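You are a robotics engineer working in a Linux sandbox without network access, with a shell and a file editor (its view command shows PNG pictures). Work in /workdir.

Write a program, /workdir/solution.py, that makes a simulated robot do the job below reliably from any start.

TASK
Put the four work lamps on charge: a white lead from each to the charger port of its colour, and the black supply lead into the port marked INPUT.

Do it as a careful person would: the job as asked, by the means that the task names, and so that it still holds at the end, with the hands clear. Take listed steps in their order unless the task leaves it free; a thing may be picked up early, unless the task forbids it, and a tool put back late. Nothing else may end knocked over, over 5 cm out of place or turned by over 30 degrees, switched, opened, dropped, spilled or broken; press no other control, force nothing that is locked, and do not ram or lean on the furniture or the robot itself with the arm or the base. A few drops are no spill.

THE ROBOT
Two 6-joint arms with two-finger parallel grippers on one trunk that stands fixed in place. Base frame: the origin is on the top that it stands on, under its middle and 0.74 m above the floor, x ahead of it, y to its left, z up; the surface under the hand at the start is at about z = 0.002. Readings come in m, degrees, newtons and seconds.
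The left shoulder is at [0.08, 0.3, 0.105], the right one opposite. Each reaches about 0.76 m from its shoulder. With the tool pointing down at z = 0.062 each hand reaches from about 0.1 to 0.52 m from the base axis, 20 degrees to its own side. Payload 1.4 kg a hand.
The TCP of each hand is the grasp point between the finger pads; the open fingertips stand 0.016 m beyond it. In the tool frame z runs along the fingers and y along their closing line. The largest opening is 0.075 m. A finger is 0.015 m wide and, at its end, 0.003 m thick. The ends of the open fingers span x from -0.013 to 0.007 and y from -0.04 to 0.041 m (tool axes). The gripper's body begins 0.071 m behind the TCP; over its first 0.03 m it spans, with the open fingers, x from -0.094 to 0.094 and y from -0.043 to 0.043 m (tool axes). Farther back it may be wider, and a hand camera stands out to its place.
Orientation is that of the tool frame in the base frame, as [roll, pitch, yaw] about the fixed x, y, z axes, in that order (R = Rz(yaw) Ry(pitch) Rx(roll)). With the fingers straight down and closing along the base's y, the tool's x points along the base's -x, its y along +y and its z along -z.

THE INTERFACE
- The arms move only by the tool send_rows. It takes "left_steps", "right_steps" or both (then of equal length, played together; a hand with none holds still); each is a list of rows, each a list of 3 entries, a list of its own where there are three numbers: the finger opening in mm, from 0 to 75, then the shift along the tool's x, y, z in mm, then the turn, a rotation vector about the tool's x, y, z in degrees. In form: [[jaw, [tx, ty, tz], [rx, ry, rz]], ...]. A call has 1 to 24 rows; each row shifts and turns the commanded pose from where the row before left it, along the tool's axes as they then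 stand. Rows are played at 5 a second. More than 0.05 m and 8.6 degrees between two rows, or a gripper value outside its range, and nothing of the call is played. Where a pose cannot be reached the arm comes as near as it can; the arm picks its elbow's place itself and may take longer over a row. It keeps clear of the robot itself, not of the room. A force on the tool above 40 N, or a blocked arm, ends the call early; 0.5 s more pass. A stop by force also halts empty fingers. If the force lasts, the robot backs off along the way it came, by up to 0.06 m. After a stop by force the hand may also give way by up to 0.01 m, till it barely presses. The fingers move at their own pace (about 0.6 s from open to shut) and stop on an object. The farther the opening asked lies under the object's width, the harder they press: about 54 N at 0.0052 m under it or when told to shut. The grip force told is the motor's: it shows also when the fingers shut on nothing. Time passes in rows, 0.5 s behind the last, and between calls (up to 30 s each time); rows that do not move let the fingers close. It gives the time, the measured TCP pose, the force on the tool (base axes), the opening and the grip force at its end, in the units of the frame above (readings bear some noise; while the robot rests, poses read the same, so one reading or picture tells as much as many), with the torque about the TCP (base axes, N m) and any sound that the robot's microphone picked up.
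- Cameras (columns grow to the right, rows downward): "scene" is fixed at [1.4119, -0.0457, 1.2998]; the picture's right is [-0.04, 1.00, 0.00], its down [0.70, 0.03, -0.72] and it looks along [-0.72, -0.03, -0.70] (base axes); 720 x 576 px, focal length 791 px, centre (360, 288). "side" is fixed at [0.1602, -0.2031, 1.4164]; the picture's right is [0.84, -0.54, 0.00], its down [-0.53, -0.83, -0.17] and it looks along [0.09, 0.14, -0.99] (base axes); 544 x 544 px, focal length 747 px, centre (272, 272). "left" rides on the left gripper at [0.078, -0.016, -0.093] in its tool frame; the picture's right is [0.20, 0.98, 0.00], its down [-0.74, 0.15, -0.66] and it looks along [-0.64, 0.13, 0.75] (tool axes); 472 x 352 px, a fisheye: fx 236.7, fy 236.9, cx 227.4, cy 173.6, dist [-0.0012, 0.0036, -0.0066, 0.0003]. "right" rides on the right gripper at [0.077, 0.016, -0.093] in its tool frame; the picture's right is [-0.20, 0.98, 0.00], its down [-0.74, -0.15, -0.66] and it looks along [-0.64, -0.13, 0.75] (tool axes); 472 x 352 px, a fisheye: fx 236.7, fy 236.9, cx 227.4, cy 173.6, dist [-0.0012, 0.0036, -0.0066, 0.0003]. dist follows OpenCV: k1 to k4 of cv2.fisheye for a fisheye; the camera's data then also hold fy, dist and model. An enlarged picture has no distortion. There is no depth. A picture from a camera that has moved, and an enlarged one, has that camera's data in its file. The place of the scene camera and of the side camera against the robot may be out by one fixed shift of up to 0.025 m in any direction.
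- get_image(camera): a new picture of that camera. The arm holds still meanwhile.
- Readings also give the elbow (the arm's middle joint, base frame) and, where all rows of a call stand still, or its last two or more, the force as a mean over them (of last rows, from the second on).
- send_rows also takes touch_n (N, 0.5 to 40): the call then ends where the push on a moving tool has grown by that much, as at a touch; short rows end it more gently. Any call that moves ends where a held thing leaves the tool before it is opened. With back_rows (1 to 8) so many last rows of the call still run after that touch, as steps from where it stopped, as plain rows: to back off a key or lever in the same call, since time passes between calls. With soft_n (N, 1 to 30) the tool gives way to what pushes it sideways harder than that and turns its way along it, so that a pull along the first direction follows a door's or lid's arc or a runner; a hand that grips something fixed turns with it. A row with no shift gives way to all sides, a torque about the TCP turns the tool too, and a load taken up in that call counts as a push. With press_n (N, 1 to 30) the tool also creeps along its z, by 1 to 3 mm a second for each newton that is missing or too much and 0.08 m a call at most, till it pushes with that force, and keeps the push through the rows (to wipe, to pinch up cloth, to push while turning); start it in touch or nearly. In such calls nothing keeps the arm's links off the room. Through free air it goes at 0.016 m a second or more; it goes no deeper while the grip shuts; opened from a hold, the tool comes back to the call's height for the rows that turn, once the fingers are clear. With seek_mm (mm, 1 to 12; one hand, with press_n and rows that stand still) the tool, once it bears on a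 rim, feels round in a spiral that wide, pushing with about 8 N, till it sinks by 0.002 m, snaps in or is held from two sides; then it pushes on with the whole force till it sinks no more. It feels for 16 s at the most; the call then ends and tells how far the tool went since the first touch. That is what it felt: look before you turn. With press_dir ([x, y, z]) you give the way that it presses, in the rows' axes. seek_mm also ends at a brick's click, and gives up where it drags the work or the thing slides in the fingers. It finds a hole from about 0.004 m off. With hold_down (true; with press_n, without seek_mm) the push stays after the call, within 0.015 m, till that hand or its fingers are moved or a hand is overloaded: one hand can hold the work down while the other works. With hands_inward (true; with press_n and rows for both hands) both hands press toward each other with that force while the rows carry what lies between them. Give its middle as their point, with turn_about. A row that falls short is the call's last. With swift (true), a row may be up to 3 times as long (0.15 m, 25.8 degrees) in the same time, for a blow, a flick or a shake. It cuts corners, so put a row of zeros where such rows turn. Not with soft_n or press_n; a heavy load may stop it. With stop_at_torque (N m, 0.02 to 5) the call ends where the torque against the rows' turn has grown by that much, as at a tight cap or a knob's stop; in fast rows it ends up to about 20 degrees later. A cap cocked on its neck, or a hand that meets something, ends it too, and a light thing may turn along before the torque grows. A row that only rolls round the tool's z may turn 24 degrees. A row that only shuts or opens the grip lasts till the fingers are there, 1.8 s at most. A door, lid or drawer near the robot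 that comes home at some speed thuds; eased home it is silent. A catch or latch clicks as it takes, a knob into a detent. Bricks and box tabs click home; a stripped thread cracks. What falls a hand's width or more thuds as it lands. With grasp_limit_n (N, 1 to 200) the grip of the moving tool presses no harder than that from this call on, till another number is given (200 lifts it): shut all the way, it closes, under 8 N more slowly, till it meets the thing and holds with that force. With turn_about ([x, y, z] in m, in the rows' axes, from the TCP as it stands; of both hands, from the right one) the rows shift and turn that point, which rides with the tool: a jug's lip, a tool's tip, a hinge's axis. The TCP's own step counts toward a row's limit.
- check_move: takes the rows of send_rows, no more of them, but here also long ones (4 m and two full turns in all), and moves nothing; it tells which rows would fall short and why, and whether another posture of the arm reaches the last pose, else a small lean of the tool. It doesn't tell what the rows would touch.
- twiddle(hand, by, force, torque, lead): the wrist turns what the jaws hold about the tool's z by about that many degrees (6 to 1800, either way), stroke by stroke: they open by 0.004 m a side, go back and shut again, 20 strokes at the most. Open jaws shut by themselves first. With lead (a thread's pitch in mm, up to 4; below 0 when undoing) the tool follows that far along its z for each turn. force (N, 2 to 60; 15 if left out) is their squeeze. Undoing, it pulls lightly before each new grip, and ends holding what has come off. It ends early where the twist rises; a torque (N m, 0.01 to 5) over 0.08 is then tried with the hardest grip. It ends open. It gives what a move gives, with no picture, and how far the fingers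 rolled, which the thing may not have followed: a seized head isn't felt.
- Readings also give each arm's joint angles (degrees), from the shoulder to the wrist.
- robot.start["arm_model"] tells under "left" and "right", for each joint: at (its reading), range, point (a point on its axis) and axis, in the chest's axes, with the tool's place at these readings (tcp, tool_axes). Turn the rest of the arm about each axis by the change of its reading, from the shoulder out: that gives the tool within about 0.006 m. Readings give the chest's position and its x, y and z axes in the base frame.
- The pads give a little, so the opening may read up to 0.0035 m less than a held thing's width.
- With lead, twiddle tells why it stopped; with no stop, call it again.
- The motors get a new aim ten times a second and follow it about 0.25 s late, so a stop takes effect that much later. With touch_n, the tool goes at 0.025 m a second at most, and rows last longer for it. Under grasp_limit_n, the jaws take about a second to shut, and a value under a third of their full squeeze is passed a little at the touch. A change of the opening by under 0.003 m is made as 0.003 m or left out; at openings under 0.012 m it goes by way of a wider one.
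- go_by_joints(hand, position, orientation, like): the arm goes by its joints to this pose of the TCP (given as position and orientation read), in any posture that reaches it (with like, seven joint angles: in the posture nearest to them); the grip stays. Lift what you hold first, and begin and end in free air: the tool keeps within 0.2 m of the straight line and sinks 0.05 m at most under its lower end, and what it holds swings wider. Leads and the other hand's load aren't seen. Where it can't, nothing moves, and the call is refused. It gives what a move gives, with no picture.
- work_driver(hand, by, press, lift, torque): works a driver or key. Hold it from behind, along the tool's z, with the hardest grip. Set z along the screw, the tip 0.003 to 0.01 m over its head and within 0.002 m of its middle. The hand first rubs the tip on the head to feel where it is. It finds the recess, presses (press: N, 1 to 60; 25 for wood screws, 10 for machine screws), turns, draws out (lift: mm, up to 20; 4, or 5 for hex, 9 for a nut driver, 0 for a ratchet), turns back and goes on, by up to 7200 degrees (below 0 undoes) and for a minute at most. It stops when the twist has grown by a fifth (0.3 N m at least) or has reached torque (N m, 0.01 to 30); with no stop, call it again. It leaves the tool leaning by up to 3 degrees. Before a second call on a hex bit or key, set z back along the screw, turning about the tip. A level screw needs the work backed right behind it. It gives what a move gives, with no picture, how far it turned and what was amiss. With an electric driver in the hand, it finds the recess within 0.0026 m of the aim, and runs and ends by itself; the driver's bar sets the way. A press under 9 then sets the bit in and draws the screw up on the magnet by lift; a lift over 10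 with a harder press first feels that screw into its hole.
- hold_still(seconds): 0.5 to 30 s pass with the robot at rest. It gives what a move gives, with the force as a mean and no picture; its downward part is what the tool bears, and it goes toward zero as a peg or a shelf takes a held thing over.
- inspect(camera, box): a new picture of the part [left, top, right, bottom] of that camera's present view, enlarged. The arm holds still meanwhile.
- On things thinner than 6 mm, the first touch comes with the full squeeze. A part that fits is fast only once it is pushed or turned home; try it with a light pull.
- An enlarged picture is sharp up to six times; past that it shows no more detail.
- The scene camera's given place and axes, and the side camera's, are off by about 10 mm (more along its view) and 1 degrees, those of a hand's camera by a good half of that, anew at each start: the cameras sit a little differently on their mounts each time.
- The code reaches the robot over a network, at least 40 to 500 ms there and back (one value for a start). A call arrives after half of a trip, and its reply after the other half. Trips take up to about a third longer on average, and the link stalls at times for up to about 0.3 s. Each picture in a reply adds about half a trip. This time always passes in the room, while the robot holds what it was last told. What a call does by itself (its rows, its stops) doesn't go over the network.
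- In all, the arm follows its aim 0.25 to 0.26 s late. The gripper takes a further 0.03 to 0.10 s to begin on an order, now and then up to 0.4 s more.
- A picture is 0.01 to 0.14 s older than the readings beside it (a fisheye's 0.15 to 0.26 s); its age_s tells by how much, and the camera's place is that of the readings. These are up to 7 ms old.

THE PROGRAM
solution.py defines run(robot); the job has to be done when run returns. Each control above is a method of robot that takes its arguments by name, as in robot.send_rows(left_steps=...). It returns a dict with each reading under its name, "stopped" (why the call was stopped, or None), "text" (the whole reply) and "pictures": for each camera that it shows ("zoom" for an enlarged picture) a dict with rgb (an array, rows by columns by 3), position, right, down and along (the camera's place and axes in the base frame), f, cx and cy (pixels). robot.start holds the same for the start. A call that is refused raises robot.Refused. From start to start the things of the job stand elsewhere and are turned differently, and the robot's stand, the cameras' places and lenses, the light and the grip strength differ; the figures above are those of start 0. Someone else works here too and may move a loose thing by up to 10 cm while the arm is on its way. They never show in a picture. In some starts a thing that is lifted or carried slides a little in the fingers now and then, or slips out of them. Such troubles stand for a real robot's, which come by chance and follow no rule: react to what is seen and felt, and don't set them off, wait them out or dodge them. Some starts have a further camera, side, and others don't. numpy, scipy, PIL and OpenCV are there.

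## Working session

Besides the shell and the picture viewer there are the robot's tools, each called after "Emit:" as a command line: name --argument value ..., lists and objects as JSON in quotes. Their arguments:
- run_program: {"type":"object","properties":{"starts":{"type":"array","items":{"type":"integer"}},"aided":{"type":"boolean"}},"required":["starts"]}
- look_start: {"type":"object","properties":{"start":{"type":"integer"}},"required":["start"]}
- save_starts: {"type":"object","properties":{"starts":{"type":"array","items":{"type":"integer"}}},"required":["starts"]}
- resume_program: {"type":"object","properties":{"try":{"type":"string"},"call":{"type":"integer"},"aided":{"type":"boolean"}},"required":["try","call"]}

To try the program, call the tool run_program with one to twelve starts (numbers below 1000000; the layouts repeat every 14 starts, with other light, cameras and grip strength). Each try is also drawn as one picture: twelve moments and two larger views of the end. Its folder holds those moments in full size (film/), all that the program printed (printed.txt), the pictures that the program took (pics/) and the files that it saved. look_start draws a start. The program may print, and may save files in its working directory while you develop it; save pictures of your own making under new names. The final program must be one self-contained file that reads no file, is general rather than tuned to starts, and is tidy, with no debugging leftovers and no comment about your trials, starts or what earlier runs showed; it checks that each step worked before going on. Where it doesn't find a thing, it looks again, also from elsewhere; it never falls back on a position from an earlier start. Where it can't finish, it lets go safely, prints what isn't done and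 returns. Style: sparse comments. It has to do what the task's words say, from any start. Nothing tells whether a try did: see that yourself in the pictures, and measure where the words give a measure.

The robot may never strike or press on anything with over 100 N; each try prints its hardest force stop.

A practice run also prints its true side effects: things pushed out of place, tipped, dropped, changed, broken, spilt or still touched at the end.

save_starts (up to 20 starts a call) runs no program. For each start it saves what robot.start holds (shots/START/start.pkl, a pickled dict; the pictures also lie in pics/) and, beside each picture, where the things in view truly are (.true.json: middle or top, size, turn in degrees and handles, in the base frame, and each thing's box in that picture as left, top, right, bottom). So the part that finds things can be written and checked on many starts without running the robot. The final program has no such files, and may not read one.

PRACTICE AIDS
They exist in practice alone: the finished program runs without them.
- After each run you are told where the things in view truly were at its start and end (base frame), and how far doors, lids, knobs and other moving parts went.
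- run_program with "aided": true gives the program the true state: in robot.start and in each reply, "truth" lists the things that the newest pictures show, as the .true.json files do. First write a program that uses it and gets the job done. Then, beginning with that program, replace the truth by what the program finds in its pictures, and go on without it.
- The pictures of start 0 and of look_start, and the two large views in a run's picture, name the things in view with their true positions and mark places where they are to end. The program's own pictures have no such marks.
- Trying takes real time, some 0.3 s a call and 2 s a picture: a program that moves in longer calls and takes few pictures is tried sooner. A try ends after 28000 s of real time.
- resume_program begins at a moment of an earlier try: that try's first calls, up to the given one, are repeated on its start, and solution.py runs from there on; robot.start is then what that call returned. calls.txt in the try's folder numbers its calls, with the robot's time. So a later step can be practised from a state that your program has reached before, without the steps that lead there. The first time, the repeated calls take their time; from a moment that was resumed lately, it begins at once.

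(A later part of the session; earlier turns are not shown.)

View /workdir/v/a.png

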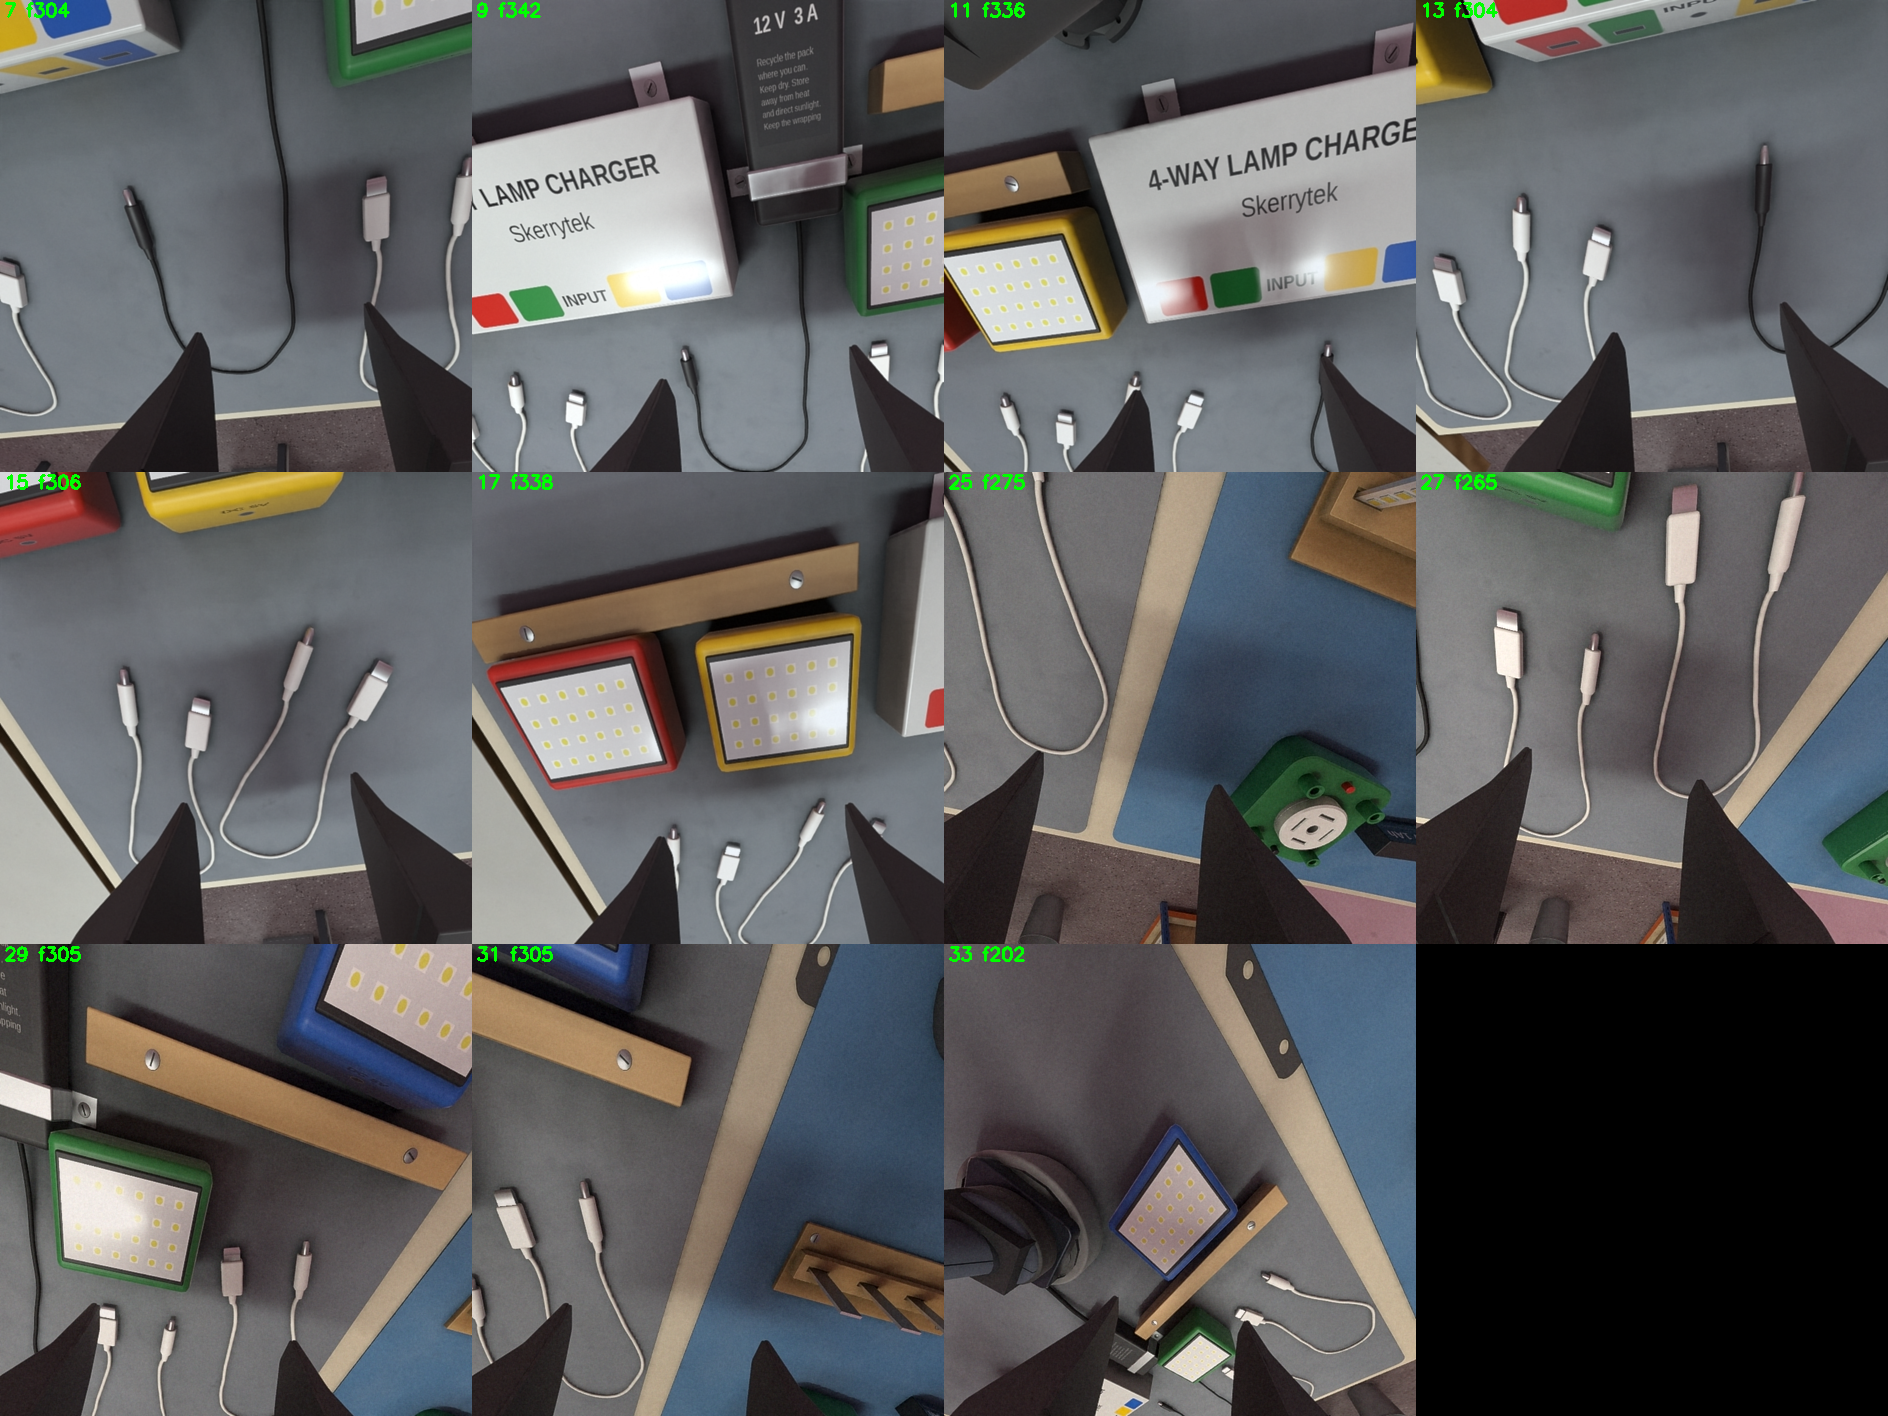

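Emit:
run_program --starts '[15,16,17,19,20,21,22,23,24,25,26,27]'

```text
start 15: the program ran to its end; ended at 52 s after 34 calls; force stops 0; side effects: none; picture: runs/020_start15/film.png
truly, at the start (base frame, m): white lead middle [0.456, -0.355, 0.004]; white flat plug middle [0.348, -0.374, 0.007], turned 115.0 degrees; white round plug middle [0.37, -0.423, 0.007], turned 115.0 degrees; white lead middle [0.411, -0.257, 0.004]; white flat plug middle [0.303, -0.268, 0.007], turned 110.0 degrees; white round plug middle [0.321, -0.319, 0.007], turned 110.0 degrees; white lead middle [0.502, 0.06, 0.001]; white flat plug middle [0.395, 0.037, 0.007], turned 88.0 degrees; white round plug middle [0.397, 0.091, 0.007], turned 88.0 degrees; white lead middle [0.395, 0.246, 0.004]; white flat plug middle [0.3, 0.193, 0.007], turned 105.0 degrees; white round plug middle [0.286, 0.245, 0.007], turned 105.0 degrees; black supply lead middle [0.353, -0.036, 0.004]; black round plug middle [0.321, -0.144, 0.007], turned 91.0 degrees; lantern deck middle [0.382, 0.468, 0.028], turned 82.0 degrees; yellow work lamp middle [0.208, -0.271, 0.028], turned 95.0 degrees
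truly, at the end (base frame, m): white lead middle [0.456, -0.355, 0.004]; white flat plug middle [0.348, -0.374, 0.007], turned 115.0 degrees; white round plug middle [0.37, -0.423, 0.007], turned 115.0 degrees; white lead middle [0.411, -0.257, 0.004]; white flat plug middle [0.303, -0.268, 0.007], turned 110.0 degrees; white round plug middle [0.321, -0.319, 0.007], turned 110.0 degrees; white lead middle [0.502, 0.06, 0.001]; white flat plug middle [0.395, 0.037, 0.007], turned 88.0 degrees; white round plug middle [0.397, 0.091, 0.007], turned 88.0 degrees; white lead middle [0.395, 0.246, 0.004]; white flat plug middle [0.3, 0.193, 0.007], turned 105.0 degrees; white round plug middle [0.286, 0.245, 0.007], turned 105.0 degrees; black supply lead middle [0.353, -0.036, 0.004]; black round plug middle [0.321, -0.144, 0.007], turned 91.0 degrees; led board middle [0.211, 0.424, 0.043], turned 90.0 degrees; led board middle [0.211, 0.382, 0.043], turned 90.0 degrees

start 16: the program ran to its end; ended at 45 s after 34 calls; force stops 0; side effects: none; picture: runs/020_start16/film.png
truly, at the start (base frame, m): white lead middle [0.391, -0.332, 0.004]; white flat plug middle [0.283, -0.324, 0.007], turned 100.0 degrees; white round plug middle [0.292, -0.377, 0.007], turned 100.0 degrees; white lead middle [0.434, -0.149, 0.004]; white flat plug middle [0.326, -0.164, 0.007], turned 112.0 degrees; white round plug middle [0.346, -0.214, 0.007], turned 112.0 degrees; white lead middle [0.455, 0.071, 0.004]; white flat plug middle [0.351, 0.04, 0.007], turned 92.0 degrees; white round plug middle [0.348, 0.094, 0.007], turned 92.0 degrees; white lead middle [0.382, 0.21, 0.004]; white flat plug middle [0.273, 0.203, 0.007], turned 79.0 degrees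; white round plug middle [0.283, 0.256, 0.007], turned 79.0 degrees; black supply lead middle [0.348, -0.025, 0.004]; black round plug middle [0.295, -0.095, 0.007], turned 96.0 degrees; lantern deck middle [0.382, 0.468, 0.028], turned 82.0 degrees; yellow work lamp middle [0.207, -0.249, 0.028], turned 87.0 degrees
truly, at the end (base frame, m): white lead middle [0.391, -0.332, 0.004]; white flat plug middle [0.283, -0.324, 0.007], turned 100.0 degrees; white round plug middle [0.292, -0.377, 0.007], turned 100.0 degrees; white lead middle [0.434, -0.149, 0.004]; white flat plug middle [0.326, -0.164, 0.007], turned 112.0 degrees; white round plug middle [0.346, -0.214, 0.007], turned 112.0 degrees; white lead middle [0.455, 0.071, 0.004]; white flat plug middle [0.351, 0.04, 0.007], turned 92.0 degrees; white round plug middle [0.348, 0.094, 0.007], turned 92.0 degrees; white lead middle [0.382, 0.21, 0.004]; white flat plug middle [0.273, 0.203, 0.007], turned 79.0 degrees; white round plug middle [0.283, 0.256, 0.007], turned 79.0 degrees; black supply lead middle [0.348, -0.025, 0.004]; black round plug middle [0.295, -0.095, 0.007], turned 96.0 degrees; led board middle [0.211, 0.424, 0.043], turned 90.0 degrees; led board middle [0.211, 0.382, 0.043], turned 90.0 degrees

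start 17: the program ran to its end; ended at 57 s after 34 calls; force stops 0; side effects: none; picture: runs/020_start17/film.png
truly, at the start (base frame, m): white lead middle [0.425, -0.378, 0.004]; white flat plug middle [0.316, -0.371, 0.007], turned 101.0 degrees; white round plug middle [0.326, -0.424, 0.007], turned 101.0 degrees; white lead middle [0.408, -0.273, 0.004]; white flat plug middle [0.3, -0.26, 0.007], turned 97.0 degrees; white round plug middle [0.306, -0.313, 0.007], turned 97.0 degrees; white lead middle [0.43, 0.058, 0.004]; white flat plug middle [0.321, 0.054, 0.007], turned 78.0 degrees; white round plug middle [0.332, 0.107, 0.007], turned 78.0 degrees; white lead middle [0.41, 0.198, 0.004]; white flat plug middle [0.3, 0.196, 0.007], turned 77.0 degrees; white round plug middle [0.313, 0.248, 0.007], turned 77.0 degrees; black supply lead middle [0.358, -0.017, 0.004]; black round plug middle [0.326, -0.086, 0.007], turned 91.0 degrees; lantern deck middle [0.382, 0.468, 0.028], turned 82.0 degrees; led board middle [0.211, 0.382, 0.043], turned 90.0 degrees
truly, at the end (base frame, m): white lead middle [0.425, -0.378, 0.004]; white flat plug middle [0.316, -0.371, 0.007], turned 101.0 degrees; white round plug middle [0.326, -0.424, 0.007], turned 101.0 degrees; white lead middle [0.408, -0.273, 0.004]; white flat plug middle [0.3, -0.26, 0.007], turned 97.0 degrees; white round plug middle [0.306, -0.313, 0.007], turned 97.0 degrees; white lead middle [0.43, 0.058, 0.004]; white flat plug middle [0.321, 0.054, 0.007], turned 78.0 degrees; white round plug middle [0.332, 0.107, 0.007], turned 78.0 degrees; white lead middle [0.41, 0.198, 0.004]; white flat plug middle [0.3, 0.196, 0.007], turned 77.0 degrees; white round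 plug middle [0.313, 0.248, 0.007], turned 77.0 degrees; black supply lead middle [0.358, -0.017, 0.004]; black round plug middle [0.326, -0.086, 0.007], turned 91.0 degrees; led board middle [0.211, 0.424, 0.043], turned 90.0 degrees; led board middle [0.211, 0.382, 0.043], turned 90.0 degrees

start 19: the program ran to its end; ended at 52 s after 34 calls; force stops 0; side effects: none; picture: runs/020_start19/film.png
truly, at the start (base frame, m): white lead middle [0.467, -0.339, 0.004]; white flat plug middle [0.357, -0.343, 0.007], turned 107.0 degrees; white round plug middle [0.373, -0.395, 0.007], turned 107.0 degrees; white lead middle [0.491, -0.224, 0.002]; white flat plug middle [0.399, -0.165, 0.007], turned 72.0 degrees; white round plug middle [0.382, -0.216, 0.007], turned 72.0 degrees; white lead middle [0.402, 0.011, 0.004]; white flat plug middle [0.297, -0.021, 0.007], turned 93.0 degrees; white round plug middle [0.294, 0.033, 0.007], turned 93.0 degrees; white lead middle [0.425, 0.171, 0.004]; white flat plug middle [0.318, 0.146, 0.007], turned 89.0 degrees; white round plug middle [0.319, 0.2, 0.007], turned 89.0 degrees; black supply lead middle [0.347, -0.023, 0.005]; black round plug middle [0.294, -0.085, 0.007], turned 85.0 degrees; lantern deck middle [0.382, 0.468, 0.028], turned 82.0 degrees; yellow work lamp middle [0.207, -0.263, 0.028], turned 84.0 degrees
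truly, at the end (base frame, m): white lead middle [0.467, -0.339, 0.004]; white flat plug middle [0.357, -0.343, 0.007], turned 107.0 degrees; white round plug middle [0.373, -0.395, 0.007], turned 107.0 degrees; white lead middle [0.491, -0.224, 0.002]; white flat plug middle [0.399, -0.165, 0.007], turned 72.0 degrees; white round plug middle [0.382, -0.216, 0.007], turned 72.0 degrees; white lead middle [0.402, 0.011, 0.004]; white flat plug middle [0.297, -0.021, 0.007], turned 93.0 degrees; white round plug middle [0.294, 0.033, 0.007], turned 93.0 degrees; white lead middle [0.425, 0.171, 0.004]; white flat plug middle [0.318, 0.146, 0.007], turned 89.0 degrees; white round plug middle [0.319, 0.2, 0.007], turned 89.0 degrees; black supply lead middle [0.347, -0.023, 0.005]; black round plug middle [0.294, -0.085, 0.007], turned 85.0 degrees; led board middle [0.211, 0.424, 0.043], turned 90.0 degrees; led board middle [0.211, 0.466, 0.043], turned 90.0 degrees

start 20: the program ran to its end; ended at 60 s after 34 calls; force stops 0; side effects: none; picture: runs/020_start20/film.png
truly, at the start (base frame, m): white lead middle [0.465, -0.351, 0.004]; white flat plug middle [0.356, -0.327, 0.007], turned 97.0 degrees; white round plug middle [0.362, -0.381, 0.007], turned 95.0 degrees; white lead middle [0.449, -0.243, 0.004]; white flat plug middle [0.362, -0.182, 0.007], turned 69.0 degrees; white round plug middle [0.338, -0.23, 0.007], turned 74.0 degrees; white lead middle [0.395, 0.051, 0.004]; white flat plug middle [0.289, 0.076, 0.007], turned 62.0 degrees; white round plug middle [0.313, 0.124, 0.007], turned 62.0 degrees; white lead middle [0.48, 0.187, 0.003]; white flat plug middle [0.372, 0.201, 0.007], turned 68.0 degrees;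 white round plug middle [0.392, 0.251, 0.007], turned 68.0 degrees; black supply lead middle [0.352, -0.035, 0.004]; black round plug middle [0.314, -0.138, 0.007], turned 98.0 degrees; lantern deck middle [0.382, 0.468, 0.028], turned 82.0 degrees; yellow work lamp middle [0.216, -0.259, 0.028], turned 92.0 degrees
truly, at the end (base frame, m): white lead middle [0.465, -0.351, 0.004]; white flat plug middle [0.356, -0.327, 0.007], turned 97.0 degrees; white round plug middle [0.362, -0.381, 0.007], turned 95.0 degrees; white lead middle [0.449, -0.243, 0.004]; white flat plug middle [0.362, -0.182, 0.007], turned 69.0 degrees; white round plug middle [0.338, -0.23, 0.007], turned 74.0 degrees; white lead middle [0.395, 0.051, 0.004]; white flat plug middle [0.289, 0.076, 0.007], turned 62.0 degrees; white round plug middle [0.313, 0.124, 0.007], turned 62.0 degrees; white lead middle [0.48, 0.187, 0.003]; white flat plug middle [0.372, 0.201, 0.007], turned 68.0 degrees; white round plug middle [0.392, 0.251, 0.007], turned 68.0 degrees; black supply lead middle [0.352, -0.035, 0.004]; black round plug middle [0.314, -0.138, 0.007], turned 98.0 degrees; led board middle [0.211, 0.424, 0.043], turned 90.0 degrees; led board middle [0.211, 0.382, 0.043], turned 90.0 degrees

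start 21: the program ran to its end; ended at 44 s after 34 calls; force stops 0; side effects: none; picture: runs/020_start21/film.png
truly, at the start (base frame, m): white lead middle [0.447, -0.338, 0.004]; white flat plug middle [0.338, -0.347, 0.007], turned 105.0 degrees; white round plug middle [0.355, -0.397, 0.007], turned 110.0 degrees; white lead middle [0.494, -0.235, 0.002]; white flat plug middle [0.379, -0.206, 0.007], turned 80.0 degrees; white round plug middle [0.397, -0.263, 0.007], turned 91.0 degrees; white lead middle [0.378, -0.043, 0.004]; white flat plug middle [0.269, -0.057, 0.007], turned 83.0 degrees; white round plug middle [0.275, -0.004, 0.007], turned 83.0 degrees; white lead middle [0.397, 0.106, 0.004]; white flat plug middle [0.289, 0.089, 0.007], turned 85.0 degrees; white round plug middle [0.294, 0.143, 0.007], turned 85.0 degrees; black supply lead middle [0.35, -0.038, 0.006]; black round plug middle [0.309, -0.139, 0.007], turned 90.0 degrees; lantern deck middle [0.382, 0.468, 0.028], turned 82.0 degrees; yellow work lamp middle [0.186, -0.257, 0.028], turned 88.0 degrees
truly, at the end (base frame, m): white lead middle [0.447, -0.338, 0.004]; white flat plug middle [0.338, -0.347, 0.007], turned 105.0 degrees; white round plug middle [0.355, -0.397, 0.007], turned 110.0 degrees; white lead middle [0.494, -0.235, 0.002]; white flat plug middle [0.379, -0.206, 0.007], turned 80.0 degrees; white round plug middle [0.397, -0.263, 0.007], turned 91.0 degrees; white lead middle [0.378, -0.043, 0.004]; white flat plug middle [0.269, -0.057, 0.007], turned 83.0 degrees; white round plug middle [0.275, -0.004, 0.007], turned 83.0 degrees; white lead middle [0.397, 0.106, 0.004]; white flat plug middle [0.289, 0.089, 0.007], turned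 85.0 degrees; white round plug middle [0.294, 0.143, 0.007], turned 85.0 degrees; black supply lead middle [0.35, -0.038, 0.006]; black round plug middle [0.309, -0.139, 0.007], turned 90.0 degrees; lantern deck middle [0.382, 0.468, 0.028], turned 82.0 degrees; red work lamp middle [0.201, -0.392, 0.028], turned 108.0 degrees

start 22: the program ran to its end; ended at 46 s after 34 calls; force stops 0; side effects: none; picture: runs/020_start22/film.png
truly, at the start (base frame, m): white lead middle [0.455, -0.302, 0.004]; white flat plug middle [0.348, -0.324, 0.007], turned 116.0 degrees; white round plug middle [0.372, -0.373, 0.007], turned 116.0 degrees; white lead middle [0.388, -0.166, 0.004]; white flat plug middle [0.279, -0.167, 0.007], turned 105.0 degrees; white round plug middle [0.292, -0.22, 0.007], turned 105.0 degrees; white lead middle [0.432, 0.063, 0.004]; white flat plug middle [0.327, 0.092, 0.007], turned 61.0 degrees; white round plug middle [0.353, 0.139, 0.007], turned 61.0 degrees; white lead middle [0.391, 0.208, 0.004]; white flat plug middle [0.286, 0.178, 0.007], turned 91.0 degrees; white round plug middle [0.285, 0.232, 0.007], turned 91.0 degrees; black supply lead middle [0.348, -0.029, 0.004]; black round plug middle [0.298, -0.103, 0.007], turned 83.0 degrees; lantern deck middle [0.382, 0.468, 0.028], turned 82.0 degrees; led board middle [0.211, 0.382, 0.043], turned 90.0 degrees
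truly, at the end (base frame, m): white lead middle [0.455, -0.302, 0.004]; white flat plug middle [0.348, -0.324, 0.007], turned 116.0 degrees; white round plug middle [0.372, -0.373, 0.007], turned 116.0 degrees; white lead middle [0.388, -0.166, 0.004]; white flat plug middle [0.279, -0.167, 0.007], turned 105.0 degrees; white round plug middle [0.292, -0.22, 0.007], turned 105.0 degrees; white lead middle [0.432, 0.063, 0.004]; white flat plug middle [0.327, 0.092, 0.007], turned 61.0 degrees; white round plug middle [0.353, 0.139, 0.007], turned 61.0 degrees; white lead middle [0.391, 0.208, 0.004]; white flat plug middle [0.286, 0.178, 0.007], turned 91.0 degrees; white round plug middle [0.285, 0.232, 0.007], turned 91.0 degrees; black supply lead middle [0.348, -0.029, 0.004]; black round plug middle [0.298, -0.103, 0.007], turned 83.0 degrees; led board middle [0.211, 0.424, 0.043], turned 90.0 degrees; led board middle [0.211, 0.382, 0.043], turned 90.0 degrees

start 23: the program ran to its end; ended at 46 s after 34 calls; force stops 0; side effects: none; picture: runs/020_start23/film.png
truly, at the start (base frame, m): white lead middle [0.425, -0.318, 0.004]; white flat plug middle [0.316, -0.332, 0.007], turned 112.0 degrees; white round plug middle [0.336, -0.382, 0.007], turned 112.0 degrees; white lead middle [0.351, -0.189, 0.004]; white flat plug middle [0.245, -0.164, 0.007], turned 91.0 degrees; white round plug middle [0.245, -0.218, 0.007], turned 91.0 degrees; white lead middle [0.423, 0.091, 0.004]; white flat plug middle [0.314, 0.077, 0.007], turned 83.0 degrees; white round plug middle [0.321, 0.131, 0.007], turned 83.0 degrees; white lead middle [0.296, 0.186, 0.004]; white flat plug middle [0.187, 0.179, 0.007], turned 79.0 degrees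; white round plug middle [0.197, 0.232, 0.007], turned 79.0 degrees; black supply lead middle [0.36, -0.025, 0.004]; black round plug middle [0.334, -0.106, 0.007], turned 87.0 degrees; lantern deck middle [0.382, 0.468, 0.028], turned 82.0 degrees; yellow work lamp middle [0.201, -0.281, 0.028], turned 93.0 degrees
truly, at the end (base frame, m): white lead middle [0.425, -0.318, 0.004]; white flat plug middle [0.316, -0.332, 0.007], turned 112.0 degrees; white round plug middle [0.336, -0.382, 0.007], turned 112.0 degrees; white lead middle [0.351, -0.189, 0.004]; white flat plug middle [0.245, -0.164, 0.007], turned 91.0 degrees; white round plug middle [0.245, -0.218, 0.007], turned 91.0 degrees; white lead middle [0.423, 0.091, 0.004]; white flat plug middle [0.314, 0.077, 0.007], turned 83.0 degrees; white round plug middle [0.321, 0.131, 0.007], turned 83.0 degrees; white lead middle [0.296, 0.186, 0.004]; white flat plug middle [0.187, 0.179, 0.007], turned 79.0 degrees; white round plug middle [0.197, 0.232, 0.007], turned 79.0 degrees; black supply lead middle [0.36, -0.025, 0.004]; black round plug middle [0.334, -0.106, 0.007], turned 87.0 degrees; led board middle [0.211, 0.424, 0.043], turned 90.0 degrees; led board middle [0.211, 0.382, 0.043], turned 90.0 degrees

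start 24: the program ran to its end; ended at 49 s after 34 calls; force stops 0; side effects: none; picture: runs/020_start24/film.png
truly, at the start (base frame, m): white lead middle [0.426, -0.427, 0.004]; white flat plug middle [0.353, -0.346, 0.007], turned 56.0 degrees; white round plug middle [0.323, -0.39, 0.007], turned 56.0 degrees; white lead middle [0.426, -0.218, 0.004]; white flat plug middle [0.321, -0.247, 0.007], turned 120.0 degrees; white round plug middle [0.347, -0.294, 0.007], turned 120.0 degrees; white lead middle [0.501, 0.108, 0.0]; white flat plug middle [0.418, 0.038, 0.007], turned 116.0 degrees; white round plug middle [0.395, 0.086, 0.007], turned 116.0 degrees; white lead middle [0.421, 0.134, 0.006]; white flat plug middle [0.315, 0.093, 0.007], turned 82.0 degrees; white round plug middle [0.322, 0.147, 0.007], turned 82.0 degrees; black supply lead middle [0.348, -0.047, 0.004]; black round plug middle [0.308, -0.154, 0.007], turned 82.0 degrees; lantern deck middle [0.382, 0.468, 0.028], turned 82.0 degrees; yellow work lamp middle [0.212, -0.267, 0.028], turned 88.0 degrees
truly, at the end (base frame, m): white lead middle [0.426, -0.427, 0.004]; white flat plug middle [0.353, -0.346, 0.007], turned 56.0 degrees; white round plug middle [0.323, -0.39, 0.007], turned 56.0 degrees; white lead middle [0.426, -0.218, 0.004]; white flat plug middle [0.321, -0.247, 0.007], turned 120.0 degrees; white round plug middle [0.347, -0.294, 0.007], turned 120.0 degrees; white lead middle [0.501, 0.108, 0.0]; white flat plug middle [0.418, 0.038, 0.007], turned 116.0 degrees; white round plug middle [0.395, 0.086, 0.007], turned 116.0 degrees; white lead middle [0.421, 0.134, 0.006]; white flat plug middle [0.315, 0.093, 0.007], turned 82.0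 degrees; white round plug middle [0.322, 0.147, 0.007], turned 82.0 degrees; black supply lead middle [0.348, -0.047, 0.004]; black round plug middle [0.308, -0.154, 0.007], turned 82.0 degrees; led board middle [0.211, 0.424, 0.043], turned 90.0 degrees; led board middle [0.211, 0.382, 0.043], turned 90.0 degrees

start 25: the program ran to its end; ended at 45 s after 34 calls; force stops 0; side effects: none; picture: runs/020_start25/film.png
truly, at the start (base frame, m): white lead middle [0.433, -0.331, 0.004]; white flat plug middle [0.324, -0.346, 0.007], turned 112.0 degrees; white round plug middle [0.344, -0.396, 0.007], turned 112.0 degrees; white lead middle [0.409, -0.21, 0.004]; white flat plug middle [0.303, -0.182, 0.007], turned 89.0 degrees; white round plug middle [0.302, -0.236, 0.007], turned 89.0 degrees; white lead middle [0.485, 0.078, 0.003]; white flat plug middle [0.379, 0.05, 0.007], turned 91.0 degrees; white round plug middle [0.378, 0.104, 0.007], turned 91.0 degrees; white lead middle [0.393, 0.275, 0.004]; white flat plug middle [0.316, 0.197, 0.007], turned 121.0 degrees; white round plug middle [0.288, 0.243, 0.007], turned 121.0 degrees; black supply lead middle [0.34, -0.041, 0.004]; black round plug middle [0.281, -0.133, 0.007], turned 83.0 degrees; lantern deck middle [0.382, 0.468, 0.028], turned 82.0 degrees; led board middle [0.211, 0.382, 0.043], turned 90.0 degrees
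truly, at the end (base frame, m): white lead middle [0.433, -0.331, 0.004]; white flat plug middle [0.324, -0.346, 0.007], turned 112.0 degrees; white round plug middle [0.344, -0.396, 0.007], turned 112.0 degrees; white lead middle [0.409, -0.21, 0.004]; white flat plug middle [0.303, -0.182, 0.007], turned 89.0 degrees; white round plug middle [0.302, -0.236, 0.007], turned 89.0 degrees; white lead middle [0.485, 0.078, 0.003]; white flat plug middle [0.379, 0.05, 0.007], turned 91.0 degrees; white round plug middle [0.378, 0.104, 0.007], turned 91.0 degrees; white lead middle [0.393, 0.275, 0.004]; white flat plug middle [0.316, 0.197, 0.007], turned 121.0 degrees; white round plug middle [0.288, 0.243, 0.007], turned 121.0 degrees; black supply lead middle [0.34, -0.041, 0.004]; black round plug middle [0.281, -0.133, 0.007], turned 83.0 degrees; led board middle [0.211, 0.424, 0.043], turned 90.0 degrees; led board middle [0.211, 0.466, 0.043], turned 90.0 degrees

start 26: the program ran to its end; ended at 57 s after 34 calls; force stops 0; side effects: none; picture: runs/020_start26/film.png
truly, at the start (base frame, m): white lead middle [0.467, -0.361, 0.004]; white flat plug middle [0.359, -0.351, 0.007], turned 99.0 degrees; white round plug middle [0.367, -0.404, 0.007], turned 99.0 degrees; white lead middle [0.451, -0.24, 0.004]; white flat plug middle [0.348, -0.204, 0.007], turned 85.0 degrees; white round plug middle [0.343, -0.258, 0.007], turned 85.0 degrees; white lead middle [0.46, 0.005, 0.004]; white flat plug middle [0.352, -0.008, 0.007], turned 83.0 degrees; white round plug middle [0.358, 0.046, 0.007], turned 83.0 degrees; white lead middle [0.46, 0.17, 0.004]; white flat plug middle [0.351, 0.158, 0.007], turned 82.0 degrees; white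 round plug middle [0.359, 0.212, 0.007], turned 82.0 degrees; black supply lead middle [0.34, -0.03, 0.005]; black round plug middle [0.274, -0.091, 0.007], turned 94.0 degrees; lantern deck middle [0.382, 0.468, 0.028], turned 82.0 degrees; yellow work lamp middle [0.188, -0.252, 0.028], turned 96.0 degrees
truly, at the end (base frame, m): white lead middle [0.467, -0.361, 0.004]; white flat plug middle [0.359, -0.351, 0.007], turned 99.0 degrees; white round plug middle [0.367, -0.404, 0.007], turned 99.0 degrees; white lead middle [0.451, -0.24, 0.004]; white flat plug middle [0.348, -0.204, 0.007], turned 85.0 degrees; white round plug middle [0.343, -0.258, 0.007], turned 85.0 degrees; white lead middle [0.46, 0.005, 0.004]; white flat plug middle [0.352, -0.008, 0.007], turned 83.0 degrees; white round plug middle [0.358, 0.046, 0.007], turned 83.0 degrees; white lead middle [0.46, 0.17, 0.004]; white flat plug middle [0.351, 0.158, 0.007], turned 82.0 degrees; white round plug middle [0.359, 0.212, 0.007], turned 82.0 degrees; black supply lead middle [0.34, -0.03, 0.005]; black round plug middle [0.274, -0.091, 0.007], turned 94.0 degrees; led board middle [0.211, 0.382, 0.043], turned 90.0 degrees; lantern deck middle [0.382, 0.468, 0.028], turned 82.0 degrees

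start 27: the program ran to its end; ended at 46 s after 34 calls; force stops 0; side effects: none; picture: runs/020_start27/film.png
truly, at the start (base frame, m): white lead middle [0.43, -0.339, 0.004]; white flat plug middle [0.324, -0.363, 0.007], turned 117.0 degrees; white round plug middle [0.348, -0.411, 0.007], turned 117.0 degrees; white lead middle [0.426, -0.222, 0.004]; white flat plug middle [0.325, -0.182, 0.007], turned 83.0 degrees; white round plug middle [0.318, -0.236, 0.007], turned 83.0 degrees; white lead middle [0.489, -0.002, 0.003]; white flat plug middle [0.387, 0.036, 0.007], turned 55.0 degrees; white round plug middle [0.418, 0.081, 0.007], turned 55.0 degrees; white lead middle [0.437, 0.243, 0.004]; white flat plug middle [0.349, 0.178, 0.007], turned 112.0 degrees; white round plug middle [0.329, 0.229, 0.007], turned 112.0 degrees; black supply lead middle [0.344, -0.029, 0.004]; black round plug middle [0.287, -0.099, 0.007], turned 85.0 degrees; lantern deck middle [0.382, 0.468, 0.028], turned 82.0 degrees; yellow work lamp middle [0.215, -0.265, 0.028], turned 88.0 degrees
truly, at the end (base frame, m): white lead middle [0.43, -0.339, 0.004]; white flat plug middle [0.324, -0.363, 0.007], turned 117.0 degrees; white round plug middle [0.348, -0.411, 0.007], turned 117.0 degrees; white lead middle [0.426, -0.222, 0.004]; white flat plug middle [0.325, -0.182, 0.007], turned 83.0 degrees; white round plug middle [0.318, -0.236, 0.007], turned 83.0 degrees; white lead middle [0.489, -0.002, 0.003]; white flat plug middle [0.387, 0.036, 0.007], turned 55.0 degrees; white round plug middle [0.418, 0.081, 0.007], turned 55.0 degrees; white lead middle [0.437, 0.243, 0.004]; white flat plug middle [0.349, 0.178, 0.007], turned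 112.0 degrees; white round plug middle [0.329, 0.229, 0.007], turned 112.0 degrees; black supply lead middle [0.344, -0.029, 0.004]; black round plug middle [0.287, -0.099, 0.007], turned 85.0 degrees; led board middle [0.211, 0.424, 0.043], turned 90.0 degrees; led board middle [0.211, 0.382, 0.043], turned 90.0 degrees
```

```bash
cd /workdir; grep -h "mount\|stopped\|short\|False" runs/020_start*/log.txt | grep -v "^   \." | cut -c1-120
```

```text
   6.0   5 mount [ 0.44  0.5  -0.17  2.89 -1.26 -4.77] 0.975
  31.9  23 mount [ 0.42 -0.27  0.37  2.32 -0.09 -1.65] 0.933
   5.3   5 mount [ 0.16 -0.23 -0.33 -2.45 -2.69 -1.21] 1
  27.3  23 mount [-0.02 -0.01  0.09 -0.97 -0.21 -0.57] 1
   6.4   5 mount [ 0.43 -0.05  0.54 -3.37  1.8   7.56] 1
  34.7  23 mount [ 0.68 -0.34  0.35 -4.34 -5.33  0.39] 0.94
   6.0   5 mount [ 0.63 -0.35 -0.54  3.99 -2.57  5.78] 0.971
  31.6  23 mount [ 0.25 -0.12  0.21  3.09 -0.07 -9.42] 1
   6.6   5 mount [ 0.    0.    0.   -0.   -6.88  6.  ] 0
  36.7  23 mount [-0.32 -0.21  0.41 -2.27  3.17  2.05] 0.95
   5.2   5 mount [ 0.26  0.31  0.19 -5.51 -3.63  1.57] 1
  26.7  23 mount [ 0.14 -0.38  0.06 -7.47  3.59 20.45] 0.947
   5.5   5 mount [-0.06 -0.06  0.3  -0.67 -0.2   6.18] 0.444
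  28.2  23 mount [ 0.17  0.03  0.06 -0.35  1.45 -6.69] 0.963
   5.3   5 mount [ 0.36 -0.31  0.64  1.9   5.49  5.87] 0.974
  28.1  23 mount [-0.16  0.02  0.6  -0.69 -0.15 -0.7 ] 0.889
   5.7   5 mount [ 0.3  -0.67  0.66  2.34  2.89  0.94] 0.44
  30.6  23 mount [ 0.2   0.19  0.12 -2.68 -2.73 -3.29] 0.939
   5.1   5 mount [-0.09  0.36  0.19  4.67 -3.76  4.51] 0.975
  27.1  23 mount [ 0.62  0.11  0.36 -0.26  2.98 10.83] 0.991
   6.4   5 mount [ 0.55  0.76 -0.54  1.12 -0.72 -2.38] 1
  34.6  23 mount [-0.36  0.62  0.2   0.82 -0.51 -2.51] 0.986
   5.3   5 mount [ 0.78  0.23 -0.27  1.47  3.95  2.46] 0.951
  28.1  23 mount [ 0.08  0.08 -0.2   5.69 -0.98  2.14] 1
```

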